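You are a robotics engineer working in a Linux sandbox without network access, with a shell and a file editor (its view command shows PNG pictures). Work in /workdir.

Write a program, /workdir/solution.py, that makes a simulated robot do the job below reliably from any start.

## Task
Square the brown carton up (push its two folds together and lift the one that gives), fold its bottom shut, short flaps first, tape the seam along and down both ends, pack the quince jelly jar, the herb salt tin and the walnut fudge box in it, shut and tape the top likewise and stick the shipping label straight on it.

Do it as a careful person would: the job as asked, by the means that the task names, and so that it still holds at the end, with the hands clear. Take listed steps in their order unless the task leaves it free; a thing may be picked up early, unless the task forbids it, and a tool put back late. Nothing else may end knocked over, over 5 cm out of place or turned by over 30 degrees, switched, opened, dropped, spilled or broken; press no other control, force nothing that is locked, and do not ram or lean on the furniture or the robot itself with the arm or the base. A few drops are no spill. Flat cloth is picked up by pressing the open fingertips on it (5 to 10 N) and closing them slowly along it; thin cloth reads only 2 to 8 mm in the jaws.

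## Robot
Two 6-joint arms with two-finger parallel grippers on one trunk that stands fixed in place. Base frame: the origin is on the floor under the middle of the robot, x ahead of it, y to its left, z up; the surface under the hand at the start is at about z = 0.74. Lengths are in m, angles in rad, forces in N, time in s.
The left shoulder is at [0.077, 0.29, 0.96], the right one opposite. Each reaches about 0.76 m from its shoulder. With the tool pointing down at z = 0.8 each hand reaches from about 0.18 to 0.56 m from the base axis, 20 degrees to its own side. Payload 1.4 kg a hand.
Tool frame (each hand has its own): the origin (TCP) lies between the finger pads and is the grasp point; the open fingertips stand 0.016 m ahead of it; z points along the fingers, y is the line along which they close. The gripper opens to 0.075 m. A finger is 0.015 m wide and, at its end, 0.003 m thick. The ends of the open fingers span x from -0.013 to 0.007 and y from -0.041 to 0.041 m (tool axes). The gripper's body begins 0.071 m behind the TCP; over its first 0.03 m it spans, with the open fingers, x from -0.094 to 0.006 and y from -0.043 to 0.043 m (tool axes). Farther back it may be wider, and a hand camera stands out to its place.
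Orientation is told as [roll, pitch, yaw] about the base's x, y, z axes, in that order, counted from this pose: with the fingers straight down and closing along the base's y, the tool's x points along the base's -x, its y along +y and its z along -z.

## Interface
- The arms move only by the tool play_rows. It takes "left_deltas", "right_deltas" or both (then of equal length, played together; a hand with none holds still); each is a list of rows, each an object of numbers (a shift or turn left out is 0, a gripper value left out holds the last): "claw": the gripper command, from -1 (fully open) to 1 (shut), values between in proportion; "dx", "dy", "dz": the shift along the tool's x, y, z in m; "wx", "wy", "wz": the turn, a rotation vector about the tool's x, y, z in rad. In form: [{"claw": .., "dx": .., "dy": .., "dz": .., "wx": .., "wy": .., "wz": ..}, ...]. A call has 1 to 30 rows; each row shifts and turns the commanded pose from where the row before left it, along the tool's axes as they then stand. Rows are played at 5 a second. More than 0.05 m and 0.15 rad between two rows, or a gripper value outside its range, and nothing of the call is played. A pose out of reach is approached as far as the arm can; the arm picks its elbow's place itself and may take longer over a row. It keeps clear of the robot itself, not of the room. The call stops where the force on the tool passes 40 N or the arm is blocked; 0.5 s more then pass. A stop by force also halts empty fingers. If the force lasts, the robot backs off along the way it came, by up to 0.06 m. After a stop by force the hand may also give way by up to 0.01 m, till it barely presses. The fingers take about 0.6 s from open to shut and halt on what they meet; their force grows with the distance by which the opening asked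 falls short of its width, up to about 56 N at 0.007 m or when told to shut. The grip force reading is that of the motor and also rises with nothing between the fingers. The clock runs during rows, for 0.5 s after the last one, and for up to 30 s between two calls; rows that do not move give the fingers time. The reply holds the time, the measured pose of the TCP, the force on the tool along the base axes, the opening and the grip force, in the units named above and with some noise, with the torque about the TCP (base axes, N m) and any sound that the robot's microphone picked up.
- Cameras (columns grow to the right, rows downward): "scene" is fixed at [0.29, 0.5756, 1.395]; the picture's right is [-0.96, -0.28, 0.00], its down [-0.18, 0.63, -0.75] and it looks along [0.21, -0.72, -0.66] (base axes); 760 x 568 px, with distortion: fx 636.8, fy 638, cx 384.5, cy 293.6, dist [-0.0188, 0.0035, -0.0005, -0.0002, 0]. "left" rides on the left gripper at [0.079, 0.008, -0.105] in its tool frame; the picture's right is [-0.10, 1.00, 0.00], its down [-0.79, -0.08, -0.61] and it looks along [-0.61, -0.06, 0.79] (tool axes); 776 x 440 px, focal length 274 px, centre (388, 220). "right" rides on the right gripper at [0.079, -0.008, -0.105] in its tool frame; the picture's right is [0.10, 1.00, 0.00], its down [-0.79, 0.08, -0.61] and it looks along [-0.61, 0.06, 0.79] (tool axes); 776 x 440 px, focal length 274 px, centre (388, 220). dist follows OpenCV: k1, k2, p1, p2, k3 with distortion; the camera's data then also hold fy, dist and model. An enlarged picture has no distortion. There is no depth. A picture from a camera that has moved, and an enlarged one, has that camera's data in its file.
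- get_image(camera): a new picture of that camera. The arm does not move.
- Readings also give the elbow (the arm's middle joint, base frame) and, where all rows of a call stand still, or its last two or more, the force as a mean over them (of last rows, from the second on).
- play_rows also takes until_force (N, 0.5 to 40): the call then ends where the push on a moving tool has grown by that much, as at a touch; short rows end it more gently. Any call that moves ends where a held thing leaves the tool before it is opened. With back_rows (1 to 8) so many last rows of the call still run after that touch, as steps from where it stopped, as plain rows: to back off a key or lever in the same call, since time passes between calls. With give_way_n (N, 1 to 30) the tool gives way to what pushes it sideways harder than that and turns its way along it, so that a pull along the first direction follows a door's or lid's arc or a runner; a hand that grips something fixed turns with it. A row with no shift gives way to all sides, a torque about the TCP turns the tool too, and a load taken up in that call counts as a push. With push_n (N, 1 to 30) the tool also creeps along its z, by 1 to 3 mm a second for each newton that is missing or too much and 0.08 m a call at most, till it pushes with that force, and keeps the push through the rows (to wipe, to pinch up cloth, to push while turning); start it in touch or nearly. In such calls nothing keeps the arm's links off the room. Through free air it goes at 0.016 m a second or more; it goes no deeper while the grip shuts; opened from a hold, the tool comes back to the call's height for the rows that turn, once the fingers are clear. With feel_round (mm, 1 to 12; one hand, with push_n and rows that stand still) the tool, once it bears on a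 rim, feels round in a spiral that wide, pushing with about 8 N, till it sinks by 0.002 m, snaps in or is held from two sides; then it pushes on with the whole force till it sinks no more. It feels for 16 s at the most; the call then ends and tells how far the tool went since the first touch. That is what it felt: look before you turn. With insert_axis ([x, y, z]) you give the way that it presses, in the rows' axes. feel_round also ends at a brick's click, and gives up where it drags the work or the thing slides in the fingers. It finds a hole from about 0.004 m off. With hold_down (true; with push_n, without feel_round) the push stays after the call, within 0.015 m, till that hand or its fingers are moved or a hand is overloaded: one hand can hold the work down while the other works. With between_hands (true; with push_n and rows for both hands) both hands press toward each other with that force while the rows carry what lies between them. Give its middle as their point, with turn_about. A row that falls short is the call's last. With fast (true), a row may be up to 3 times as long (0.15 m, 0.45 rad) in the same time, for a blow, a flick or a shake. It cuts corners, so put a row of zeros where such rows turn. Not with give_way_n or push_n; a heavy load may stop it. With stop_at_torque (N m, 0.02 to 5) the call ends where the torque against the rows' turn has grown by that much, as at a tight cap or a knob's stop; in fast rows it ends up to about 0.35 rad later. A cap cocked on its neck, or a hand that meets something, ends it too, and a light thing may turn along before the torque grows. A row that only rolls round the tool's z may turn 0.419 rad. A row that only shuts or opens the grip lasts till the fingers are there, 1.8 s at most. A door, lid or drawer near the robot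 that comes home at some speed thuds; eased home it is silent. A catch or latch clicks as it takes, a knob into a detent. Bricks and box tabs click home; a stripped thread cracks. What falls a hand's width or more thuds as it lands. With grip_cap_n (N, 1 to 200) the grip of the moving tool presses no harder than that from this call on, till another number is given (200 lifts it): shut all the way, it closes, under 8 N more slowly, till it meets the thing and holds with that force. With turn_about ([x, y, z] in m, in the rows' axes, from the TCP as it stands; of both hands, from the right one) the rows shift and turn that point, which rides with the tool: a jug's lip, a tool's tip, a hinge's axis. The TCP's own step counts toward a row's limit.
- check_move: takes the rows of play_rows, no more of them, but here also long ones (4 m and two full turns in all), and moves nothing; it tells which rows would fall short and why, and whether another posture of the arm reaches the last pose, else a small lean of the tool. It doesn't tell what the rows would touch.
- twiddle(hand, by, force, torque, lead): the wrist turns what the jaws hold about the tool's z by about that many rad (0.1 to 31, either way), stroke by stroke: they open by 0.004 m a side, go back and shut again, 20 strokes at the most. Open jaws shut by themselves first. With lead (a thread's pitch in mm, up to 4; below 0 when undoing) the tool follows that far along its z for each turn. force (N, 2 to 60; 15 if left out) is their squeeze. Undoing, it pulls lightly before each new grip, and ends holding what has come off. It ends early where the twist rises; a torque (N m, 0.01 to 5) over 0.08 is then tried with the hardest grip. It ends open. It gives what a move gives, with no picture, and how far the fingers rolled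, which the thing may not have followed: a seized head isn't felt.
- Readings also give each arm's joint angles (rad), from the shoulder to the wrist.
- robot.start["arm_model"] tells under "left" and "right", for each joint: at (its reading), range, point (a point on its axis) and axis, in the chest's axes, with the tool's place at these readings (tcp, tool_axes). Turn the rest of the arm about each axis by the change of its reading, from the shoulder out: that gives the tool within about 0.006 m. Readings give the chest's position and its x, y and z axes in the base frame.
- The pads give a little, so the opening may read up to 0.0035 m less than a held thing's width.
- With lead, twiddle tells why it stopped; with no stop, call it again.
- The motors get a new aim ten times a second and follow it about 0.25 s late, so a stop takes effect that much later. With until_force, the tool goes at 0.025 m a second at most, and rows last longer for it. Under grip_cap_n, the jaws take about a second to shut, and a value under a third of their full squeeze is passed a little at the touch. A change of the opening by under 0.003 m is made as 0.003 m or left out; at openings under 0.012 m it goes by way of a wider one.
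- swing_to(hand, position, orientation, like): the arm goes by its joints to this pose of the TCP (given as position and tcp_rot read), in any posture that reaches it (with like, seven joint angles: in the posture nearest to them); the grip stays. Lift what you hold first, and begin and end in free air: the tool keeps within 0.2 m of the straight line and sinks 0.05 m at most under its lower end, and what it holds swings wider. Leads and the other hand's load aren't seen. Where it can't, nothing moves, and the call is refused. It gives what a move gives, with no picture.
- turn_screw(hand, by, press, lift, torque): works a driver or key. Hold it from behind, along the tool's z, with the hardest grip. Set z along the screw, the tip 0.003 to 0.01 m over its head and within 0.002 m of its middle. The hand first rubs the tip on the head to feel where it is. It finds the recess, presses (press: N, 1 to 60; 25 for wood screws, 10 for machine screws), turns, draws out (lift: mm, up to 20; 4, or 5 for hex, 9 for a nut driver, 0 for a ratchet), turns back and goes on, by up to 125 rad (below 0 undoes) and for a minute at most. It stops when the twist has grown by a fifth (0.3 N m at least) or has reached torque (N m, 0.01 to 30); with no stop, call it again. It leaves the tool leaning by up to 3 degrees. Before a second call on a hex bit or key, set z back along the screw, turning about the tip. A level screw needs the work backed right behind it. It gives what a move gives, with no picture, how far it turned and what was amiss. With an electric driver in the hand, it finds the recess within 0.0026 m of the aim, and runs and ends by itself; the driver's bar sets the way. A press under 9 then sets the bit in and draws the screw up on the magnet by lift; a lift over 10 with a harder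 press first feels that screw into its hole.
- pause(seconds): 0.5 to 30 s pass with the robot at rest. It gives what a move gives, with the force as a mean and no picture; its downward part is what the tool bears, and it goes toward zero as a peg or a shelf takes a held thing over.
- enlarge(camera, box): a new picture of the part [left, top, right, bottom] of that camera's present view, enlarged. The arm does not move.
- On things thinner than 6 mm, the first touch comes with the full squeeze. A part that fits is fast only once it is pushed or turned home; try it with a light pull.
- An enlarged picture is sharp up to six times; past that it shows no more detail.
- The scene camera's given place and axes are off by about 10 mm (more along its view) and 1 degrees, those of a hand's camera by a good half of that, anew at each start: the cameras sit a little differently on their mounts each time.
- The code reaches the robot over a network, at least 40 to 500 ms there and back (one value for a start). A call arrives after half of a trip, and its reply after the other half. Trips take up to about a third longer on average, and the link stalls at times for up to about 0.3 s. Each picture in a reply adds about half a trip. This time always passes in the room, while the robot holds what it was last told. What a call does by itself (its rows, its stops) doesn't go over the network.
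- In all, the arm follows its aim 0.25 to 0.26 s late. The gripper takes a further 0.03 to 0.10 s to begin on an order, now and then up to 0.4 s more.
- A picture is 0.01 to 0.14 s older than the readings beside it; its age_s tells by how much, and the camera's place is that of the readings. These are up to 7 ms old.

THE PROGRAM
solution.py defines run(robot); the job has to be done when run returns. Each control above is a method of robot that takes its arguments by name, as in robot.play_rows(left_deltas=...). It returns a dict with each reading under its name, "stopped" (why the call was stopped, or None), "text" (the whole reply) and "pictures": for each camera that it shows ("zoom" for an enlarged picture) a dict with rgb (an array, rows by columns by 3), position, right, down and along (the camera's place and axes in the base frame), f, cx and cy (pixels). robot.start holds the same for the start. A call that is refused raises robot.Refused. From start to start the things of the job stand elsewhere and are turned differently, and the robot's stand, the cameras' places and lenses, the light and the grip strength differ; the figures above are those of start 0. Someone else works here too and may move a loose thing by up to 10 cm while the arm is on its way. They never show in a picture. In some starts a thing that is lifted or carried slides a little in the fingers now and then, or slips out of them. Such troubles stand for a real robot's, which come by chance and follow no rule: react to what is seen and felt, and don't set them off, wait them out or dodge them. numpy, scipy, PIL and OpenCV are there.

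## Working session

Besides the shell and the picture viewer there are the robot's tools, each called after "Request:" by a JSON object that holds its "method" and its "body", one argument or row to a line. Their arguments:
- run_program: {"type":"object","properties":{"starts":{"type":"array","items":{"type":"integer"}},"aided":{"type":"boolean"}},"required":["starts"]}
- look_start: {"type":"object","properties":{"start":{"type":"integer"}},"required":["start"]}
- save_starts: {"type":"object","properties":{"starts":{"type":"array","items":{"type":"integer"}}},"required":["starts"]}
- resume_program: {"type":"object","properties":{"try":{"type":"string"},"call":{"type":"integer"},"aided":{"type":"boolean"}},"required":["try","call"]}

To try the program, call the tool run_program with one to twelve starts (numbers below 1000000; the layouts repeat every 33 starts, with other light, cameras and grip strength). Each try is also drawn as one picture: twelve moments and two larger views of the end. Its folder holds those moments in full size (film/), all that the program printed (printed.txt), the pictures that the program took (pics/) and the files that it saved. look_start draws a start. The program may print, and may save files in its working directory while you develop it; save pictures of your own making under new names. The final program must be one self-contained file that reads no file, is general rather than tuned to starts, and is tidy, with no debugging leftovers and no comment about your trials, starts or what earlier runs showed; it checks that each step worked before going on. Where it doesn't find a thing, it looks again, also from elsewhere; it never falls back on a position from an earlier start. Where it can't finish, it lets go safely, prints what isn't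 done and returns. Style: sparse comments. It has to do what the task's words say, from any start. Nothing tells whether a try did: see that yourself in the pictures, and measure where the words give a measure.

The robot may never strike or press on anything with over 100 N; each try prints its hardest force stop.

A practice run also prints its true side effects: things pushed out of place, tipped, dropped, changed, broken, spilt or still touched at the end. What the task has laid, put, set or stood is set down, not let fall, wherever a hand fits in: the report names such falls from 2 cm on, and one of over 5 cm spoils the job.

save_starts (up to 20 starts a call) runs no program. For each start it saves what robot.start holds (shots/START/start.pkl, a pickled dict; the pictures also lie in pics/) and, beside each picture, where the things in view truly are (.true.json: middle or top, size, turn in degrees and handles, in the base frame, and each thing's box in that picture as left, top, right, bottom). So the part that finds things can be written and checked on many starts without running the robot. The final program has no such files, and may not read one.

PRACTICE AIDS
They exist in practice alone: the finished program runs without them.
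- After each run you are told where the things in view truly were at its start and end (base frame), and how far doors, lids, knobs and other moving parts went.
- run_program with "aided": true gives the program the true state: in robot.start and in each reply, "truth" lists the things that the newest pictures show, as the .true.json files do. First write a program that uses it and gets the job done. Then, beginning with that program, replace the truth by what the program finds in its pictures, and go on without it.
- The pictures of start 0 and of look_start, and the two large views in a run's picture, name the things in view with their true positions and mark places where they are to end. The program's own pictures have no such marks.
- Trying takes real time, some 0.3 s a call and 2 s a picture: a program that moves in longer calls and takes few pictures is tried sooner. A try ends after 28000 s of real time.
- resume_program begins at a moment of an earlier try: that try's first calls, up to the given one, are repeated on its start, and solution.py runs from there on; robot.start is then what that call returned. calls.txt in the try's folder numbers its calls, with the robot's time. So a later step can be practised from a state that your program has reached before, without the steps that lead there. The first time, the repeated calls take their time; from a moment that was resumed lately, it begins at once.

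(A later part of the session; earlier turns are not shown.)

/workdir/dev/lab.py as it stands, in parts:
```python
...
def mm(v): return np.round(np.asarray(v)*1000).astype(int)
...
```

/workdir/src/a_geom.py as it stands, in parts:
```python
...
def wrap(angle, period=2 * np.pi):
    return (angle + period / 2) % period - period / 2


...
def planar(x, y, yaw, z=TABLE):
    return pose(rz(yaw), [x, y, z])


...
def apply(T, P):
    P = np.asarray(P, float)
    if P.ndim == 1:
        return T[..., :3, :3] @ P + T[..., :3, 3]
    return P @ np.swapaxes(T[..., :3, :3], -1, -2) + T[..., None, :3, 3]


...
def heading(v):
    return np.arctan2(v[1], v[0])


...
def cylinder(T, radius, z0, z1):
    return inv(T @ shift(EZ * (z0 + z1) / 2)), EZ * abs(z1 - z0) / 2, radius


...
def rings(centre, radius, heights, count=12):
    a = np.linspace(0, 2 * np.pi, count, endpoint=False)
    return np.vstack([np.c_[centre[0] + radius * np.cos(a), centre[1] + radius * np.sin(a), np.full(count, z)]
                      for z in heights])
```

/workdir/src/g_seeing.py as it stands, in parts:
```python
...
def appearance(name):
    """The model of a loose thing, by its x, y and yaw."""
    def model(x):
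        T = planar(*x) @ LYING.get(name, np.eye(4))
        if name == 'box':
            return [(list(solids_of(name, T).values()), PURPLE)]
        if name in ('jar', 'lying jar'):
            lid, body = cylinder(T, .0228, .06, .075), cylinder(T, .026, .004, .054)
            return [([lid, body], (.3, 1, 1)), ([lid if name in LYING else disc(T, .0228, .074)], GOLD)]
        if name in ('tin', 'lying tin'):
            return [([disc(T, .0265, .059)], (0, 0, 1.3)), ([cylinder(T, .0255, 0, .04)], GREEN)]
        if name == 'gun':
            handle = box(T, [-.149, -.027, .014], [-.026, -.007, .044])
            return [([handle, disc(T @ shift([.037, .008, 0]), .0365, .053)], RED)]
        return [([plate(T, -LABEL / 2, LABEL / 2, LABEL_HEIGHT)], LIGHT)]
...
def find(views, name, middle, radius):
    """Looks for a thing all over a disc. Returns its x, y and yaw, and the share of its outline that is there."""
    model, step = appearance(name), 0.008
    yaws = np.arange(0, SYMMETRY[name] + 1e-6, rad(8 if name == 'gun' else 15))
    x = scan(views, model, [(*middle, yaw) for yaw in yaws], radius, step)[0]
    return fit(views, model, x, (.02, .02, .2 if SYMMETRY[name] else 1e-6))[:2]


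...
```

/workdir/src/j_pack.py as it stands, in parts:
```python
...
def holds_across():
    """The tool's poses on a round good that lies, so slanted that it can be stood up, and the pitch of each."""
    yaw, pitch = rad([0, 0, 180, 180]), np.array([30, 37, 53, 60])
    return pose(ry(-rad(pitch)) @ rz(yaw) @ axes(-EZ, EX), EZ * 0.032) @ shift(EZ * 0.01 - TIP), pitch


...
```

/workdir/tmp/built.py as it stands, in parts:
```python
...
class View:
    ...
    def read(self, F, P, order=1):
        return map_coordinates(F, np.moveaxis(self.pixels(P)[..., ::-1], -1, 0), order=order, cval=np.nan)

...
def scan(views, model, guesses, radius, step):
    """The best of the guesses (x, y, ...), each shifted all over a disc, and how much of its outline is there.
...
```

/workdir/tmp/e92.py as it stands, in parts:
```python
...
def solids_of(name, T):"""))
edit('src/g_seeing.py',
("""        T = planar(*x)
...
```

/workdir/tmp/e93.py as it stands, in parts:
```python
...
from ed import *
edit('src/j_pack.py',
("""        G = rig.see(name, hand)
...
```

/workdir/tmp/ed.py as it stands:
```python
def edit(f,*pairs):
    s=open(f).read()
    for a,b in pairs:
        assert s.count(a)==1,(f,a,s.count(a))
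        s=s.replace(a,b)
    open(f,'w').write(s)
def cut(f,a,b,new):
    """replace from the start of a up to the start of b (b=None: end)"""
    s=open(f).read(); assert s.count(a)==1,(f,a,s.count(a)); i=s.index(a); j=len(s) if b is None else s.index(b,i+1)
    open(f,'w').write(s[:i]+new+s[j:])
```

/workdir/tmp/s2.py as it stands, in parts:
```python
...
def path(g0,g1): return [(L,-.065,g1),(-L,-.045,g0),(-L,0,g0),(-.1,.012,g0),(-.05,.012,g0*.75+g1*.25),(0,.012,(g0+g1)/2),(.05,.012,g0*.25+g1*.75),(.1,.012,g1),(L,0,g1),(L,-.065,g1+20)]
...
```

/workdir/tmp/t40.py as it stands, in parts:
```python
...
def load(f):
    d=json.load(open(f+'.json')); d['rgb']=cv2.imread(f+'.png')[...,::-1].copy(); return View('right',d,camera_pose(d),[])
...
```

View /workdir/tmp/m.png

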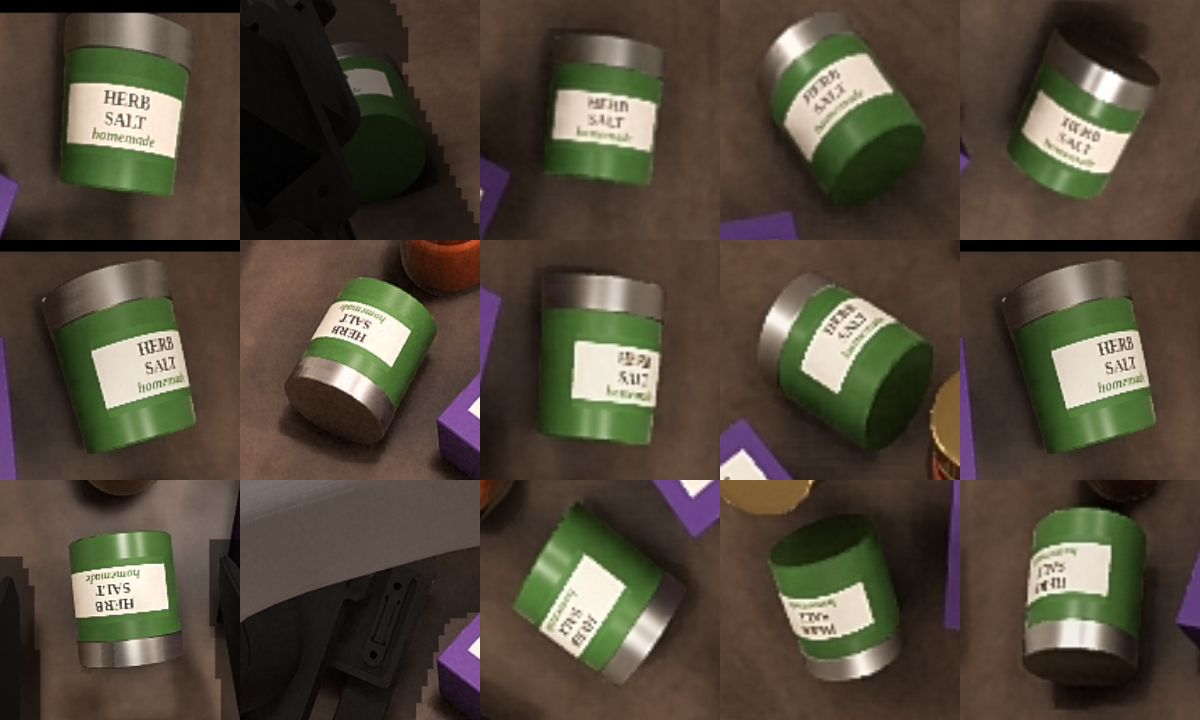

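```bash
cd /workdir; python - <<'EOF'
import sys; sys.path.insert(0,'/workdir/tmp')
from ed import *
edit('src/g_seeing.py',("""        if name in ('tin', 'lying tin'):
""","""        if name == 'lying tin':
            return [([cylinder(T, .0255, 0, .047)], (-1.2, 0, .6)), ([cylinder(T, .0265, .047, .06)], (-2, -2, 1))]
        if name == 'tin':
"""))
edit('src/j_pack.py',("np.array([30, 37, 53, 60])","np.array([35, 40, 50, 55])"))
EOF
cat > tmp/t58.py <<'EOF'
import sys,os,glob,re; sys.path.insert(0,'/workdir/dev')
from lab import *
import __main__, lab
__main__.__dict__.update({k:v for k,v in lab.__dict__.items() if not k.startswith('__')})
for f in ('runs/096_start120/see_101.pkl','runs/096_start126/see_097.pkl','runs/096_start126/see_110.pkl','runs/096_start126/see_078.pkl','runs/096_start126/see_124.pkl'):
    views,name,before,true=pickle.load(open(f,'rb')); print(f,mm(true[:2,3]),deg(heading(true[:3,0])).round())
    for n in {1,min(3,len(views))}:
      for look in ('tin','lying tin'):
        x,s=find(views[:n],look,true[:2,3]+.03,.15); print('  ',n,look,mm(x[:2]),deg(x[2]).round(),round(s,2),'flipped',round(fit(views[:n],appearance(look),x+[.013*np.cos(x[2]),.013*np.sin(x[2]),0]*-np.ones(3)+[0,0,np.pi],(.02,.02,.2))[1],2))
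EOF
python tmp/t58.py
```

```text
runs/096_start120/see_101.pkl [423 305] -9.0
   1 tin [414 303] 0.0 0.37 flipped 0.29
   1 lying tin [430 326] 254.0 0.48 flipped 0.27
   3 tin [412 304] -0.0 0.36 flipped 0.17
   3 lying tin [339 268] 58.0 0.47 flipped 0.38
runs/096_start126/see_097.pkl [488 242] -8.0
   1 tin [487 236] 0.0 0.33 flipped 0.35
   1 lying tin [495 261] 254.0 0.36 flipped 0.24
   3 tin [486 237] 0.0 0.28 flipped 0.27
   3 lying tin [484 213] 80.0 0.35 flipped 0.21
runs/096_start126/see_110.pkl [488 242] -8.0
   1 tin [470 155] -0.0 0.4 flipped 0.33
   1 lying tin [454 223] 4.0 0.15 flipped 0.05
   3 tin [486 238] -0.0 0.22 flipped 0.3
   3 lying tin [408 251] 59.0 0.27 flipped 0.27
runs/096_start126/see_078.pkl [495 257] -90.0
   1 tin [492 261] 0.0 0.76 flipped 0.78
   1 lying tin [581 237] 191.0 0.19 flipped 0.1
runs/096_start126/see_124.pkl [329 115] -135.0
   1 tin [341  63] -0.0 0.24 flipped 0.26
   1 lying tin [427 139] 78.0 0.32 flipped 0.1
   3 tin [329 116] -0.0 0.61 flipped 0.58
   3 lying tin [385 215] 247.0 0.34 flipped 0.32
```

```bash
cd /workdir; cat > tmp/t59.py <<'EOF'
import sys,os,glob,re; sys.path.insert(0,'/workdir/dev')
from lab import *
import __main__, lab
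__main__.__dict__.update({k:v for k,v in lab.__dict__.items() if not k.startswith('__')})
D=[]
for f in ('runs/096_start120/see_101.pkl','runs/096_start126/see_097.pkl','runs/096_start126/see_110.pkl'):
    views,name,before,true=pickle.load(open(f,'rb')); x=np.r_[true[:2,3],heading(true[:3,0])+np.pi/2]; D.append((views,x))
    T=planar(*x)@LYING['lying tin']
    for v in views[:3:2]:
        th=rad(np.arange(-50,51,10)); tab=np.nanmedian([v.read(v.colour[...,k],apply(planar(*x),rings([0,0],.06,[0],24))) for k in range(3)],1)
        print(*[ (np.nanmedian([v.read(v.colour[...,k],apply(T,np.c_[-.026*np.cos(th),.026*np.sin(th),z+0*th])) for k in range(3)],1)-tab).round(2) for z in (.006,.024,.043,.054)])
def M(tint,lid):
    def model(x):
        T=planar(*x)@LYING['lying tin']
        return [([cylinder(T,.0255,0,.047)],tint)]+([([cylinder(T,.0255,0,.047),cylinder(T,.0265,.047,.06)],lid)] if lid else [])
    return model
for tint,lid in (((-1.2,0,.6),None),((-2,0,.3),None),((-1.5,.3,.4),None),((-1.5,.3,.4),(-2.5,-1.5,1)),((-2,0,.3),(-3,-1,1)),((-2,0,.3),(-2,0,1))):
    out=[]
    for views,x in D:
        m=M(tint,lid); V=views[:3]; y=scan(V,m,[(*x[:2]+.03,a) for a in rad(np.arange(0,360,15))],.15,.008)[0]; y,s=fit(V,m,y,(.02,.02,.2))[:2]
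        z=fit(V,m,x,(.02,.02,.2)); fl=fit(V,m,x+[-.013*np.cos(x[2]),-.013*np.sin(x[2]),np.pi],(.02,.02,.2))[1]
        out.append(f'{mm(y[:2]-x[:2])} {deg(wrap(y[2]-x[2])):.0f} {s:.2f} (true {z[1]:.2f} flip {fl:.2f})')
    print(tint,lid,*out,sep=' | ')
EOF
python tmp/t59.py
```

```text
[-0.6   0.52  0.18] [-0.16 -0.1   1.21] [-0.6   0.51  0.07] [-0.12 -0.07  0.37]
[-0.61  0.47  0.19] [-0.18 -0.12  1.25] [-0.61  0.53  0.12] [-0.14 -0.06  0.34]
[-0.59  0.46  0.27] [-0.2  -0.12  1.16] [-0.61  0.51  0.14] [-0.11 -0.06  0.41]
[-0.57  0.4   0.33] [-0.21 -0.13  1.18] [-0.59  0.45  0.24] [-0.13 -0.09  0.46]
[-0.54  0.5  -0.02] [-0.18 -0.08  1.06] [-0.58  0.56 -0.06] [-0.1  -0.06  0.24]
[-0.55  0.39  0.24] [-0.22 -0.13  1.21] [-0.6   0.46  0.24] [-0.14 -0.1   0.45]
(-1.2, 0, 0.6) | None | [3 1] -1 0.81 (true 0.83 flip 0.82) | [1 1] 1 0.81 (true 0.82 flip 0.82) | [  0 -10] 180 0.60 (true 0.60 flip 0.60)
(-2, 0, 0.3) | None | [  0 -12] 179 0.93 (true 0.93 flip 0.93) | [ -1 -12] -180 0.86 (true 0.86 flip 0.86) | [1 3] 1 0.87 (true 0.87 flip 0.87)
(-1.5, 0.3, 0.4) | None | [  0 -12] 179 0.92 (true 0.91 flip 0.91) | [ -1 -12] -180 0.86 (true 0.86 flip 0.86) | [ -1 -10] -180 0.85 (true 0.84 flip 0.84)
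(-1.5, 0.3, 0.4) | (-2.5, -1.5, 1) | [3 1] -1 0.81 (true 0.81 flip 0.68) | [1 1] 1 0.80 (true 0.81 flip 0.66) | [2 2] 1 0.65 (true 0.65 flip 0.58)
(-2, 0, 0.3) | (-3, -1, 1) | [3 1] -1 0.87 (true 0.89 flip 0.73) | [1 1] 1 0.83 (true 0.83 flip 0.68) | [2 2] 1 0.72 (true 0.71 flip 0.63)
(-2, 0, 0.3) | (-2, 0, 1) | [3 1] -1 0.89 (true 0.90 flip 0.74) | [1 1] 1 0.84 (true 0.84 flip 0.70) | [1 2] 1 0.76 (true 0.75 flip 0.67)
```

```bash
cd /workdir && ls && wc -l src/*.py && cat src/g_seeing.py
```

```text
dev
pics
runs
shots
solution.py
src
start0
tmp
   163 src/a_geom.py
   296 src/b_arm.py
   305 src/c_rig.py
   105 src/d_things.py
   175 src/e_camera.py
   151 src/f_survey.py
   151 src/g_seeing.py
   414 src/h_carton.py
   159 src/i_shut.py
   152 src/j_pack.py
   188 src/k_tape.py
   109 src/l_label.py
   289 src/m_job.py
  2657 total
# ---------------------------------------------------------------- seeing the things

# Weights on a view's colours under which each kind of surface stands out from the table by about 1.
CARDBOARD, LIT_CARDBOARD = (1, 4.4, .6), (0, 1.5, 1.2)
PURPLE, GOLD, GREEN, RED, LIGHT = (0, -1.5, 0), (-.5, 1.5, 1), (-2.5, .3, 0), (1, -1, 0), (0, -.5, 1)
FLAT = rad(2)


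def plate(T, lo, hi, z):
    return box(T, [*lo, z - 1e-4], [*hi, z])


def disc(T, radius, z):
    return cylinder(T, radius, z - 1e-4, z)


def flat_carton(x):
    panels = Carton(planar(*x), FLAT).panels()
    return [([plate(T, lo[:2], hi[:2], lo[2]) for name, T, lo, hi in panels if np.ravel(name)[0] in ('left', 'back')],
             LIT_CARDBOARD)]


def appearance(name):
    """The model of a loose thing, by its x, y and yaw."""
    def model(x):
        T = planar(*x) @ LYING.get(name, np.eye(4))
        if name == 'box':
            return [(list(solids_of(name, T).values()), PURPLE)]
        if name in ('jar', 'lying jar'):
            lid, body = cylinder(T, .0228, .06, .075), cylinder(T, .026, .004, .054)
            return [([lid, body], (.3, 1, 1)), ([lid if name in LYING else disc(T, .0228, .074)], GOLD)]
        if name == 'lying tin':
            return [([cylinder(T, .0255, 0, .047)], (-1.2, 0, .6)), ([cylinder(T, .0265, .047, .06)], (-2, -2, 1))]
        if name == 'tin':
            return [([disc(T, .0265, .059)], (0, 0, 1.3)), ([cylinder(T, .0255, 0, .04)], GREEN)]
        if name == 'gun':
            handle = box(T, [-.149, -.027, .014], [-.026, -.007, .044])
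            return [([handle, disc(T @ shift([.037, .008, 0]), .0365, .053)], RED)]
        return [([plate(T, -LABEL / 2, LABEL / 2, LABEL_HEIGHT)], LIGHT)]
    return model


SYMMETRY = {'box': np.pi, 'jar': 0, 'tin': 0, 'gun': 2 * np.pi, 'label': np.pi, **dict.fromkeys(LYING, 2 * np.pi)}


def find(views, name, middle, radius):
    """Looks for a thing all over a disc. Returns its x, y and yaw, and the share of its outline that is there."""
    model, step = appearance(name), 0.008
    yaws = np.arange(0, SYMMETRY[name] + 1e-6, rad(8 if name == 'gun' else 15))
    x = scan(views, model, [(*middle, yaw) for yaw in yaws], radius, step)[0]
    return fit(views, model, x, (.02, .02, .2 if SYMMETRY[name] else 1e-6))[:2]


def find_flat(views):
    """The flat carton's x, y and yaw; the slots between its flaps tell which way round it lies."""
    def sheet(x):
        return [([plate(planar(*x), [-.177, -.125], [.177, .125], .01)], CARDBOARD)]

    def slot_darkness(x):
        P = np.stack(np.meshgrid(np.arange(.02, .06, .002), np.arange(.065, .11, .005), [.011]), -1)[:, :, 0]
        light = np.array([view.read(view.colour[..., 2], apply(planar(*x), P * [1, end, 1])).mean(0)
                          for view in views for end in ENDS.values()])
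        return np.nansum(np.median(light, 1) - light.min(1))

    x, score = scan(views[::2], sheet, [(.45, -.17, yaw) for yaw in rad(np.arange(0, 180, 8))], 0.3, 0.016)
    need(score > 0.3, 'the flat carton is not to be seen')
    x = fit(views, sheet, x, (.03, .03, .2), (.02, .012))[0]
    ways = [np.r_[x[:2] - rz(yaw)[:2, 0] * SHORT / 2, yaw] for yaw in (x[2], x[2] - np.pi)]
    return fit(views, flat_carton, max(ways, key=slot_darkness), (.03, .03, .2))[0]


def fit_carton(views, c, radius):
    """Fits the carton's place and folds. Returns it, the share of its outline that is there, and the error left."""
    middle, flat = c.middle(), c.angle == FLAT
    loose = [(name, end) for name in CREASE for end in ENDS if not flat and c.flaps.get((name, end)) != np.pi / 2]
    stiff = flat or len(loose) < 8
    spread = [.02, .02, .15, 1e-4 if flat else .02 if stiff else .15]
    spread += [.2 if end == 'bottom' else .06 for _, end in loose]

    def shaped(x):
        return c.but(planar(*x[:3], 0) @ shift(-middle * [1, 1, 0]) @ c.frame, c.angle + x[3] * (not flat),
                     {key: c.flaps.get(key, 0) + bend for key, bend in zip(loose, x[4:])})

    def model(x):
        s = shaped(x)
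        if flat:
            return flat_carton([*s.frame[:2, 3], heading(s.frame[:3, 0])])
        return [(list(s.solids().values()), CARDBOARD)]

    x = np.r_[middle[:2], np.zeros(len(spread) - 2)]
    if radius:
        for turns, reach, step in ((np.arange(-40, 41, 8), radius, .015), (np.arange(-8, 9, 4), .04, .008)):
            x = scan(views, model, [x + turn * np.eye(len(x))[2] for turn in rad(turns)], reach, step)[0]
    x, share, errors = fit(views, model, x, spread, (.02, .012, .008, .005, .004))
    return shaped(x), share, np.linalg.norm(errors[:4] * [1, 1, .1, .07])


def short_of_flap(view, C, tip):
    """How far the flat carton's upper flap begins beyond a fingertip, along the carton's y."""
    eye, tip = apply(inv(C), [view.eye, tip])
    level = eye + (tip - eye) * (eye[2] - 0.0095) / (eye[2] - tip[2])
    offsets = np.arange(-160, 141) / 4000
    P = apply(C, level + np.stack(np.meshgrid(np.arange(-.04, -.009, .002), offsets, [0]), -1)[:, :, 0])
    light, tan = (np.ma.masked_invalid(view.read(view.tinted(tint), P)).mean(1).filled(np.nan)
                  for tint in ((0, 0, 1), (0, 3, .5)))
    line = np.minimum(np.roll(light, 8), np.roll(light, -8)) - light
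    score = line + np.roll(line, 30) + np.roll(tan, 18) - np.roll(tan, 42)
    return offsets[45 + np.nan_to_num(score[45:-10], nan=-9).argmax()]


def plan_view(views, things):
    """Cells on the table's plane, and how much lighter than the table each mostly looks (nan at known things)."""
    cells = np.stack(np.meshgrid(np.arange(10, 90) / 100, np.arange(-100, 55) / 100, [TABLE]), -1)[:, :, 0]
    known = [solid for solids in things.values() for solid in solids.values()]
    away = np.min([distance(solid, cells + EZ * z) for solid in known for z in (.005, .03)], 0)
    beside = np.min([distance(solid, cells) for solid in things['carton'].values()], 0) < 0.06
    layers = []
    for camera in {view.camera for view in views}:
        light = np.array([np.where(pierces(known, view.eye, cells.reshape(-1, 3) - view.eye).reshape(away.shape),
                                   np.nan, view.read(view.tinted((0, 1, 1), 1.5), cells, 0))
                          for view in views if view.camera == camera])
        layers += list(light - np.nanmedian(light[:, beside & (away > 0.02)]))
    return cells, np.where(away > 0.025, np.ma.median(np.ma.masked_invalid(layers), 0).filled(np.nan), np.nan)


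def map_table(views, things, middle):
    """A frame on the table's right front corner (x to the back), its width, and boxes round unknown things on it."""
    cells, light = plan_view(views, things)
    along, deep = np.meshgrid(np.arange(-100, 101) / 100, np.arange(-35, 36) / 100)

    def turned(yaw):
        P = apply(planar(*middle, yaw), np.stack([deep, along, 0 * deep], -1))
        return map_coordinates(light, (P - cells[0, 0])[..., 1::-1].transpose(2, 0, 1) * 100, order=1, cval=np.nan)

    def edge(F):
        step = np.nansum(np.clip(F[:-2] - F[2:], -0.25, 0.25), 1)
        return step.max(), step.argmax() + 1

    yaw = max(rad(np.arange(-60, 60, 1.0)), key=lambda yaw: edge(turned(yaw)[:30, 50:150])[0])
    F = turned(yaw)
    front = edge(F[:30, 50:150])[1]
    right, left = (1 - edge(side[:70])[1] / 100 for side in (F[front:].T, F[front:].T[::-1]))
    table, others = planar(*middle, yaw) @ shift([deep[front, 0], -right, 0]), {}
    P = apply(inv(table), cells)
    on = (P[..., 0] > 0.03) & (P[..., 1] > 0.03) & (P[..., 1] < right + left - 0.03) & (cells[..., 0] > 0.2)
    odd = cv2.morphologyEx(np.uint8(on & ((light > 0.6) | (light < -0.45))), cv2.MORPH_OPEN, np.ones((5, 5)))
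    count, patches = cv2.connectedComponents(odd)
    for k in range(1, count):
        lo, hi = P[patches == k].min(0), P[patches == k].max(0)
        others[k] = box(table, lo, hi + EZ * min((hi - lo).max() / 2, 0.2))
    return table, right + left, others
```

```bash
cd /workdir && cat tmp/t59.py && cat tmp/lab_solution.py && cat tmp/build.py && cat tmp/dry.sh
```

```text
import sys,os,glob,re; sys.path.insert(0,'/workdir/dev')
from lab import *
import __main__, lab
__main__.__dict__.update({k:v for k,v in lab.__dict__.items() if not k.startswith('__')})
D=[]
for f in ('runs/096_start120/see_101.pkl','runs/096_start126/see_097.pkl','runs/096_start126/see_110.pkl'):
    views,name,before,true=pickle.load(open(f,'rb')); x=np.r_[true[:2,3],heading(true[:3,0])+np.pi/2]; D.append((views,x))
    T=planar(*x)@LYING['lying tin']
    for v in views[:3:2]:
        th=rad(np.arange(-50,51,10)); tab=np.nanmedian([v.read(v.colour[...,k],apply(planar(*x),rings([0,0],.06,[0],24))) for k in range(3)],1)
        print(*[ (np.nanmedian([v.read(v.colour[...,k],apply(T,np.c_[-.026*np.cos(th),.026*np.sin(th),z+0*th])) for k in range(3)],1)-tab).round(2) for z in (.006,.024,.043,.054)])
def M(tint,lid):
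    def model(x):
        T=planar(*x)@LYING['lying tin']
        return [([cylinder(T,.0255,0,.047)],tint)]+([([cylinder(T,.0255,0,.047),cylinder(T,.0265,.047,.06)],lid)] if lid else [])
    return model
for tint,lid in (((-1.2,0,.6),None),((-2,0,.3),None),((-1.5,.3,.4),None),((-1.5,.3,.4),(-2.5,-1.5,1)),((-2,0,.3),(-3,-1,1)),((-2,0,.3),(-2,0,1))):
    out=[]
    for views,x in D:
        m=M(tint,lid); V=views[:3]; y=scan(V,m,[(*x[:2]+.03,a) for a in rad(np.arange(0,360,15))],.15,.008)[0]; y,s=fit(V,m,y,(.02,.02,.2))[:2]
        z=fit(V,m,x,(.02,.02,.2)); fl=fit(V,m,x+[-.013*np.cos(x[2]),-.013*np.sin(x[2]),np.pi],(.02,.02,.2))[1]
        out.append(f'{mm(y[:2]-x[:2])} {deg(wrap(y[2]-x[2])):.0f} {s:.2f} (true {z[1]:.2f} flip {fl:.2f})')
    print(tint,lid,*out,sep=' | ')
import sys; sys.path.insert(0,'/workdir/dev')
from lab import *
def run(robot): start(robot,range(11))
"""builds the self-contained solution: python tmp/build.py [out]"""
import glob,re,sys,ast
src=[open(f).read().strip('\n') for f in sorted(glob.glob('/workdir/src/[a-z]_*.py'))]
text='\n\n\n'.join(src)+'\n'
lines=[l for l in text.split('\n') if not re.match(r'\s*(rig|self)\.(debug\w*|mark)\(',l)]
text='\n'.join(lines)
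ast.parse(text)
for k,l in enumerate(lines):
    if len(l)>120: print('long',k+1,len(l),l.strip()[:70])
    if re.search(r'debug|mark\(',l): print('left',k+1,l)
open(sys.argv[1] if len(sys.argv)>1 else '/workdir/solution.py','w').write(text)
print(len(lines),'lines')
#!/bin/bash
# dry.sh "range(11)" [layouts...]
cd /workdir; export SKIP="low l square,low r fold,low l bend,gun[ 360 -660]30,low r take the gun"; SEED=${SEED:-1} timeout 560 python tmp/dall.py "$@" 2>&1 | cut -c1-220
```

```bash
cd /workdir && python - <<'E'
import sys; sys.path.insert(0,'tmp')
from ed import *
edit('src/g_seeing.py',("""            return [([cylinder(T, .0255, 0, .047)], (-1.2, 0, .6)), ([cylinder(T, .0265, .047, .06)], (-2, -2, 1))]
""","""            lid, body = cylinder(T, .0265, .047, .06), cylinder(T, .0255, 0, .047)
            return [([body], (-2, 0, .3)), ([lid, body], (-2, 0, 1))]
"""))
E
cp -r src tmp/src_bak13; cp tmp/lab_solution.py solution.py; cat src/m_job.py src/j_pack.py
```

```text
# ---------------------------------------------------------------- the job

VISITS = (('right', [.3, .8, -.8]), ('left', [.3, -.8, -.7]), ('right', [.6, .2, -1]))


class Job(Rig):
    """The arms, and what is known of the things on the table."""

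    def __init__(self, robot):
        super().__init__(robot)
        self.places, self.carton, self.outcomes, self.views = {}, None, (), []
        self.table = self.width = self.home = self.label = None
        self.movable = {'carton', 'gun', *GOODS}

    def survey(self):
        views, angles, scenes = look_around(self)
        flat = calibrate(self, views, angles)
        self.believe(Carton(planar(*flat), FLAT))
        parts = flat_carton(flat)
        for name, middle in (('gun', (.42, -.48)), *((name, (.47, .1)) for name in (*GOODS, 'label'))):
            x = find(views[::2], name, middle, 0.28)[0]
            x = fit(views, appearance(name), x, (.01, .01, .1), (.005, .003))[0]
            self.note(name, planar(*x))
            parts += appearance(name)(x)
        self.scene_fix = align_scene(scenes, parts, self.carton.middle())
        self.table, self.width, self.things['others'] = map_table(views, self.things, self.carton.middle()[:2])

    def on_table(self, P):
        """How far the points lie inside the table's edges."""
        x, y, _ = np.moveaxis(apply(inv(self.table), P), -1, 0)
        return np.minimum(x, np.minimum(y, self.width - y))

    def room(self, P, without=()):
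        """How far the points lie from all things."""
        return np.min([distance(solid, P) for name, solid in self.solids(None, without).items() if name != 'table'], 0)

    def believe(self, carton):
        self.carton, self.things['carton'] = carton, carton.solids()

    def note(self, name, T):
        if name == 'label':
            T = T @ pose(rz(np.pi * (T[0, 0] < 0)))
            self.things['sheet'] = {'': box(T, [-.06, -.042, .055], [.06, .042, .088])}
        self.places[name], self.things[name] = T, solids_of(name, T)

    def glance(self, around):
        """Views of the points from the scene camera, and from each hand that happens to have them in sight."""
        views = [self.view('scene', around)]
        for hand, arm in self.arms.items():
            Y = apply(inv(arm.now() @ arm.mount @ arm.lens), around)
            if (np.abs(Y[:, :2]) < Y[:, 2:] * [1.3, .75]).all(1).mean() > 0.3:
                views.append(self.view(hand))
        return views

    def visit(self, hand, target, direction, distance):
        """A view of the target from a free hand, which then goes back; none if it cannot get there."""
        back = self[hand].aim
        if self[hand].push.any() or len(self[hand].load):
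            return []
        try:
            self.travel(**{hand: view_pose(self, hand, target, direction, distance)})
        except Failed:
            return []
        view = self.view(hand)
        self.travel(**{hand: back})
        return [view]

    def see(self, name, hand, closely=False):
        """Finds a loose thing again, first where it was, then all round, from other sides and tipped over."""
        def search(look, radius):
            found, share = find(views, look, x[:2], radius)
            taken = any(distance(self.things[other][''], [*found[:2], TABLE + .02]) < 0.01
                        for other in GOODS if other != name and other in self.things and other in self.places)
            return found, share * (not taken), look

        look = 'lying ' + name if lies(self.places[name]) else name
        T = self.places[name] @ inv(LYING.get(look, np.eye(4)))
        x, middle = np.r_[T[:2, 3], heading(T[:3, 0])], T[:3, 3] + EZ * 0.04
        views = self.visit(hand, middle, [.4, 0, -1], 0.22) if closely else [self.view(hand)]
        found, share = fit(views, appearance(look), x, (.02, .02, .2 if SYMMETRY[look] else 1e-6))[:2]
        for radius, side in ((.12, None), (.15, 0), (.25, .5), (.25, -.5)):
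            if share > 0.5:
                break
            views += [self.view('scene', middle + shell([-radius] * 3, [radius] * 3, 1))] if side is None else \
                self.visit(hand, middle, [.4, side, -1], 0.36)
            looks = [look] if side is None else [look for look in (name, 'lying ' + name) if look in SYMMETRY]
            found, share, look = max((search(look, radius) for look in looks), key=lambda result: result[1])
        need(share > 0.35, f'the {name} is not to be seen')
        yaw = x[2] + (wrap(found[2] - x[2], SYMMETRY[look]) if SYMMETRY[look] else 0)
        self.note(name, planar(*found[:2], yaw) @ LYING.get(look, np.eye(4)))
        return self.places[name]

    def see_carton(self, *guesses):
        """Finds the carton in one of the guessed states; looks from other sides as long as it is in doubt."""
        P, middle = guesses[0].points(), guesses[0].middle()
        self.views = views = self.glance(middle + (P - middle) * 1.7)
        visits = iter(VISITS)
        while True:
            fits = [fit_carton(views, c, 0) for c in guesses]
            if len(fits) > 1 or fits[0][1] < 0.58:
                fits += [fit_carton(views, c, 0.13) for c in guesses]
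            carton, share, error = max(fits, key=lambda found: found[1])
            self.debug_fit(views, guesses, 0, carton, share, error)
            if share > 0.42:
                self.believe(carton)
            if share > 0.53 and error < 0.0035:
                break
            target = carton.middle() if share > 0.42 else middle
            more = next(filter(None, (self.visit(hand, target, direction, 0.36) for hand, direction in visits)), None)
            if not more:
                break
            views += more
        need(share > 0.42, 'the carton is not to be seen as it should stand')
        return carton

    def expect(self, *outcomes):
        """Notes how the carton may come out of what the hands are about to do."""
        self.outcomes = outcomes

    def review(self):
        """Looks how the carton has come out."""
        self.believe(self.outcomes[0])
        self.see_carton(*self.outcomes)

    def confirm(self, within=0.008):
        """Makes sure that the carton is still where the hands were sent."""
        before = self.carton.frame
        need((np.array(gap(self.see_carton(self.carton).frame, before)) < [within, 0.08]).all(), 'the carton has moved')
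        return self.carton


def let_be(rig):
    """Sets down what is held, lets go of the carton and draws the hands back."""
    rig.things['carton'] = {(k, name): solid for k, c in enumerate([rig.carton, *rig.outcomes])
                            for name, solid in c.solids().items()}
    dropped = {arm.held[0]: hand for hand, arm in rig.arms.items() if arm.lost_load()}
    for name, hand in dropped.items():
        G = rig[hand].now() @ inv(rig[hand].held[1])
        rig.note(name, planar(*G[:2, 3], heading(G[:3, 0])))
        rig[hand].carry()
    for hand in sorted(HANDS, key=lambda hand: rig[hand].held is not None):
        arm = rig[hand]
        with suppress(Failed):
            rig.press(**{hand: 0 * EZ})
            if not arm.held:
                let_go(rig, hand, min(OPEN, arm.width + 0.025 * (arm.jaws < 0.001 < arm.width)))
            rig.move(**{hand: raised(arm.aim, .05) if arm.held else raised(arm.aim, .01) @ shift(-EZ * .05)}, step=.02)
        with suppress(Failed):
            if arm.held:
                put_down(rig, hand, rig.places[arm.held[0]])
            rig.travel(**{hand: REST[hand]})
    for name, hand in dropped.items():
        with suppress(Failed):
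            rig.see(name, hand, closely=True)


def persist(rig, action, done=None, tries=5):
    """Repeats an action till its aim is seen to be reached, or it runs through; a hitch means a fresh start."""
    reason = 'it does not come out as it should'
    for _ in range(tries):
        if done and done(rig.carton):
            return
        try:
            rig.expect()
            action(rig)
            if not done:
                return
        except Failed as hitch:
            reason = str(hitch)
            rig.debug('HITCH ' + reason)
            print(f'Starting afresh, since {reason}.')
            let_be(rig)
            rig.see_carton(rig.carton, *rig.outcomes)
    need(done and done(rig.carton), reason)


def lay_flat_open(rig):
    flat = flat_goal(rig)
    sliding = sum(gap(flat, rig.carton.frame)) > 0.001
    make_room(rig, flat, sliding)
    if sliding:
        slide_flat(rig, flat)
    open_up(rig)


def square(rig):
    def on_end(c):
        return abs(c.frame[2, 1]) > 0.7

    def next_step(rig):
        c = rig.carton
        if on_end(c) and at_spot(c, SPOT[False], 0.045, 30):
            square_up(rig)
        elif on_end(c):
            shift_carton(rig, SPOT[False])
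        elif c.angle > rad(33):
            stand_up(rig)
            rig.mark('stood')
        else:
            lay_flat_open(rig)
            rig.mark('half')

    persist(rig, next_step, lambda c: on_end(c) and rad(85) < c.angle < rad(99), 16)


def straighten(rig, spot, *leeway):
    """Brings the carton to a spot, or as near to it as it will go."""
    with suppress(Failed):
        persist(rig, lambda rig: shift_carton(rig, spot), lambda c: at_spot(c, spot, *leeway), 3)


def in_place(action):
    """The action, done after the carton has been brought back to its spot, if it has strayed and is still open."""
    def prepared(rig):
        if rig.carton.flaps.get(FRONT, 0) < rad(70):
            straighten(rig, SPOT[rig.carton.upright()], 0.022, 7)
        action(rig)
    return prepared


def shut(rig):
    def bent(*flaps):
        return lambda c: min(c.flaps.get(flap, 0) for flap in flaps) > rad(30 if len(flaps) == 1 else 60)

    def fold(rig):
        straighten(rig, *([SPOT[True]] if upright else [SQUARED, 0.022, 9]))
        if not fold_short_flaps(rig) and upright:
            splay(rig, FRONT)
            splay(rig, BACK)

    upright = rig.carton.upright()
    persist(rig, fold, bent(*SHORTS))
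    rig.mark('short%d' % upright)
    straighten(rig, SPOT[upright])
    persist(rig, in_place(bend_front_flap), bent(FRONT))
    persist(rig, in_place(bend_back_flap), bent(BACK))


def seal(rig):
    try:
        persist(rig, in_place(tape))
    except Failed:
        if not (min(rig.carton.flaps.get(flap, 0) for flap in (FRONT, BACK)) > rad(85) and taped(rig)):
            raise


def pack(rig):
    straighten(rig, SPOT[True])
    for name in STOWAGE:
        persist(rig, lambda rig: stow(rig, name), lambda c: name not in rig.places)


def label(rig):
    persist(rig, stick_label)
    check_label(rig)


def finish(rig):
    persist(rig, return_gun, lambda c: (np.array(gap(rig.places['gun'], rig.home)) < [0.03, 0.3]).all())
    rig.travel(**REST)


STEPS = [('look round', lambda rig: rig.survey()),
         ('lay the tape gun ready', lambda rig: persist(rig, stage_gun)),
         ('square the carton up', square),
         ('fold the bottom shut', shut),
         ('tape the bottom', seal),
         ('turn the carton over', lambda rig: persist(rig, turn_over, lambda c: turned_over(rig))),
         ('pack the goods', pack),
         ('fold the top shut', shut),
         ('tape the top', seal),
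         ('stick the label on', label),
         ('put the tape gun back', finish)]


def run(robot):
    rig = Job(robot)
    for k, (_, step) in enumerate(STEPS):
        try:
            step(rig)
        except Exception as trouble:
            left = [name for name, _ in STEPS[k:]]
            with suppress(Exception):
                let_be(rig)
                finish(rig)
                left.pop()
            print(f'Stopped, since {trouble}. Not done: {", ".join(left) or "nothing"}.')
            return
    print('The carton is packed, taped and labelled.')
# ---------------------------------------------------------------- loose things

# For each: its width in the jaws, their opening, their squeeze, its weight and its centre of mass.
GRIPS = {'box': (.05, OPEN, 12, 1.2, (0, 0, .018)), 'jar': (.054, OPEN, 25, 2.2, (0, 0, .037)),
         'tin': (.052, OPEN, 20, 1.2, (0, 0, .03)), 'gun': (.022, .055, 200, 4.5, (.02, 0, .029))}
# For each good: its place on the carton's floor, its lean toward the middle, the tool's pitch, and the grip's place.
STOWAGE = {'box': ((0, -.038), -20, -5, .01), 'jar': ((0, .034), 12, 5, .007), 'tin': ((.067, .03), 12, 0, .007)}
FLOOR = 2 * CARD + 0.0005


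def over(rig, name, G):
    return [(raised(G, up), rig.solids(None, [name])) for up in (0, .06)]


def pick_up(rig, hand, name, holds, cost=0.0):
    """Takes a thing with the best of the holds and lifts it a little. Returns the hold as it came out."""
    arm, (width, jaws, squeeze, weight, centre) = rig[hand], GRIPS[name]
    for _ in range(5):
        before = rig.places[name]
        roll = np.abs(arm.angles(before @ holds)[:, 5]) * 0.05
        H = holds[arm.select(f'take the {name}', holds, over(rig, name, before), hand_points(jaws), cost + roll)]
        rig.travel(**{hand: raised(before @ H, 0.065)}, jaws={hand: jaws})
        G = rig.see(name, hand)
        need(lies(G) == lies(before), f'the {name} has tipped over')
        if (np.array(gap(G, before)) > [0.02, 0.2]).any():
            continue
        rig.move(**{hand: [raised(G @ H, 0.045), G @ H]}, step=0.02)
        if arm.now()[2, 3] < arm.aim[2, 3] + 0.011:
            rig.settle(hand)
            rig.grip(hand, 0, grip_cap_n=squeeze)
        if abs(arm.width - width) < 0.006:
            H = inv(G) @ arm.now()
            arm.carry(apply(inv(H), points_of(name)), weight, apply(inv(H), centre), (name, H))
            del rig.things[name]
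            rig.move(**{hand: raised(G @ H, 0.03)}, step=0.02)
            return H
        let_go(rig, hand, jaws)
        rig.move(**{hand: raised(G @ H, 0.065)})
    raise Failed(f'the {name} could not be gripped')


def let_go(rig, hand, width):
    rig[hand].carry()
    rig[hand].point = TIP
    rig.grip(hand, width, 4, grip_cap_n=200)


def put_down(rig, hand, G):
    name, H = rig[hand].held
    rig.travel(**{hand: raised(G @ H, 0.03)})
    rig.move(**{hand: raised(G @ H, 0.004)}, step=0.012)
    rig[hand].carry()
    rig.note(name, G)
    rig.move(**{hand: raised(G @ H, -0.001)}, step=0.005)
    let_go(rig, hand, GRIPS[name][1])
    rig.move(**{hand: raised(G @ H, 0.065)})
    rig.see(name, hand)


def holds_on(name, pitches, along=0.007):
    """The tool's poses on a good, with the fingertips a little under its top, and the pitch of each."""
    yaw, pitch = grid((0, 180) if name == 'box' else range(0, 360, 15), pitches)
    R = rz(rad(yaw)) @ ry(rad(pitch)) @ axes(-EZ, EX)
    depth = 0.018 if name == 'box' else 0.023
    return pose(R, rz(rad(yaw)) @ EX * along + EZ * (GOODS[name][2] - depth)) @ shift(-TIP), pitch


def holds_across():
    """The tool's poses on a round good that lies, so slanted that it can be stood up, and the pitch of each."""
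    yaw, pitch = rad([0, 0, 180, 180]), np.array([35, 40, 50, 55])
    return pose(ry(-rad(pitch)) @ rz(yaw) @ axes(-EZ, EX), EZ * 0.032) @ shift(EZ * 0.01 - TIP), pitch


def move_good(rig, name, spots, cost, suits=lambda G: True):
    """Takes a good to the cheapest free spot that suits, and stands it there."""
    hand = 'left' if rig.places[name][1, 3] > -0.12 else 'right'
    holds, pitch = holds_across() if lies(rig.places[name]) else holds_on(name, range(-45, 36, 10))
    radius, P = np.hypot(*GOODS[name][:2]) / 2, np.c_[spots, np.full(len(spots), TABLE + 0.015)]
    cost = cost + 8 * np.maximum(0, radius + 0.035 - rig.room(P, [name]))
    inside = rig.on_table(P)
    spots = spots[inside > 0.036][np.argsort((cost + 5 * np.maximum(0, 0.055 - inside))[inside > 0.036])][:60]
    need(len(spots), f'there is no room for the {name}')
    arm, turns = rig[hand], pose(rz(rad(np.arange(0, 360, 10))))
    reach = np.mean([arm.solve(planar(*spot, 0) @ turns[::3, None] @ holds)[1] > 0.3 for spot in spots[:20]], (0, 1))
    rig.travel(**{other_of(hand): REST[other_of(hand)]})
    H = pick_up(rig, hand, name, holds, abs(abs(pitch) - 20) * .008 - reach)
    for spot in spots:
        G = planar(*spot, 0)
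        q, margin = arm.solve(G @ turns @ H)
        good = (rig.room(apply(G @ turns, points_of(name)), [name]).min(1) > 0.015) & (margin > 0.15)
        good[good] = [suits(G @ turn) for turn in turns[good]]
        k, merit = arm.best_of(turns @ H, over(rig, name, G), hand_points(OPEN), abs(q[:, 5]) * 0.1 + ~good)
        if merit > 0.5 and good[k]:
            put_down(rig, hand, G @ turns[k])
            return
    raise Failed(f'there is no room for the {name}')


def make_room(rig, flat, sliding):
    """Moves the goods that stand where the carton or the left hand will pass."""
    half = Carton(flat, rad(45))
    states = [Carton(flat, FLAT), Carton(flat, rad(105)), *plan_standing(rig, half)[3],
              *(standing(*SQUARED, rad(angle)) for angle in (90, 140)), standing(*TURNED)]
    hand = [flat @ on_strip(-.145, 0) @ plan_opening(rig, flat)[0]]
    if sliding:
        hold = shift(-EX * .01) @ plan_slide(rig, rig.carton.frame, flat)[0]['left']
        hand += [rig.carton.frame @ hold, flat @ hold]
    swept = np.vstack([*(state.points() for state in states), *apply(np.array(hand), hand_points(0))])
    spots = np.c_[tuple(grid(np.arange(.27, .55, .02), np.arange(0, .42, .02)))]
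    for name in sorted(GOODS, key=lambda name: -rig.places[name][1, 3]):
        low = swept[swept[:, 2] < TABLE + GOODS[name][2] + 0.03]
        if distance(rig.things[name][''], low).min() < 0.025:
            away = np.linalg.norm(spots[:, None] - low[:, :2], axis=2).min(1) - GOODS[name][0] / 2
            near = np.linalg.norm(spots - rig.places[name][:2, 3], axis=1)
            move_good(rig, name, spots, near + 10 * np.maximum(0, 0.05 - away))


def stow(rig, name):
    """The right hand sets a good down in the carton, leaning so that the hand stays clear of the walls."""
    (x, y), lean, pitch, along = STOWAGE[name]
    holds = holds_on(name, [pitch], along)[0]

    def in_reach(G):
        return rig['right'].best_of(holds, over(rig, name, G), hand_points(OPEN))[1] > 0.6

    if (np.abs(apply(inv(rig.carton.lid()), rig.places[name][:3, 3])[:2]) < [LONG / 2, SHORT / 2]).all():
        print(f'The {name} has slipped into the carton and is left as it lies.')
        del rig.places[name], rig.things[name]
        return
    if lies(rig.places[name]) or not in_reach(rig.places[name]):
        spots = np.c_[tuple(grid(np.arange(.29, .48, .02), np.arange(-.06, .11, .02)))]
        move_good(rig, name, spots, np.linalg.norm(spots - [.32, -.02], axis=1), in_reach)
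    rig.travel(left=REST['left'])
    pick_up(rig, 'right', name, holds)
    lid = rig.see_carton(rig.carton).lid()
    floor = planar(*lid[:2, 3], heading(lid[:3, 0]), TABLE + FLOOR)
    edge = -np.sign(y) * GOODS[name][1] / 2 * EY

    def inside(up, part):
        T = floor @ shift(np.array([x, y * part, up]) + edge) @ pose(rx(rad(lean) * part)) @ shift(-edge)
        return rig['right'].within_reach(T @ holds[0])

    way = [inside(*point) for point in ((.198, 0), (.15, 0), (.1, .3), (.06, .75), (.015, 1))]
    rig.travel(right=way[0])
    rig.move(right=way[1:], step=0.025)
    rig.settle('right')
    rig.move(right=inside(-0.002, 1), step=0.008)
    rig.debug('stowed')
    let_go(rig, 'right', GOODS[name][1] + 0.01)
    del rig.places[name]
    rig.move(right=[inside(0, 1) @ shift(-EZ * 0.03), *way[2:0:-1], inside(0.18, 0)], step=0.025)
    rig.travel(right=REST['right'])
```

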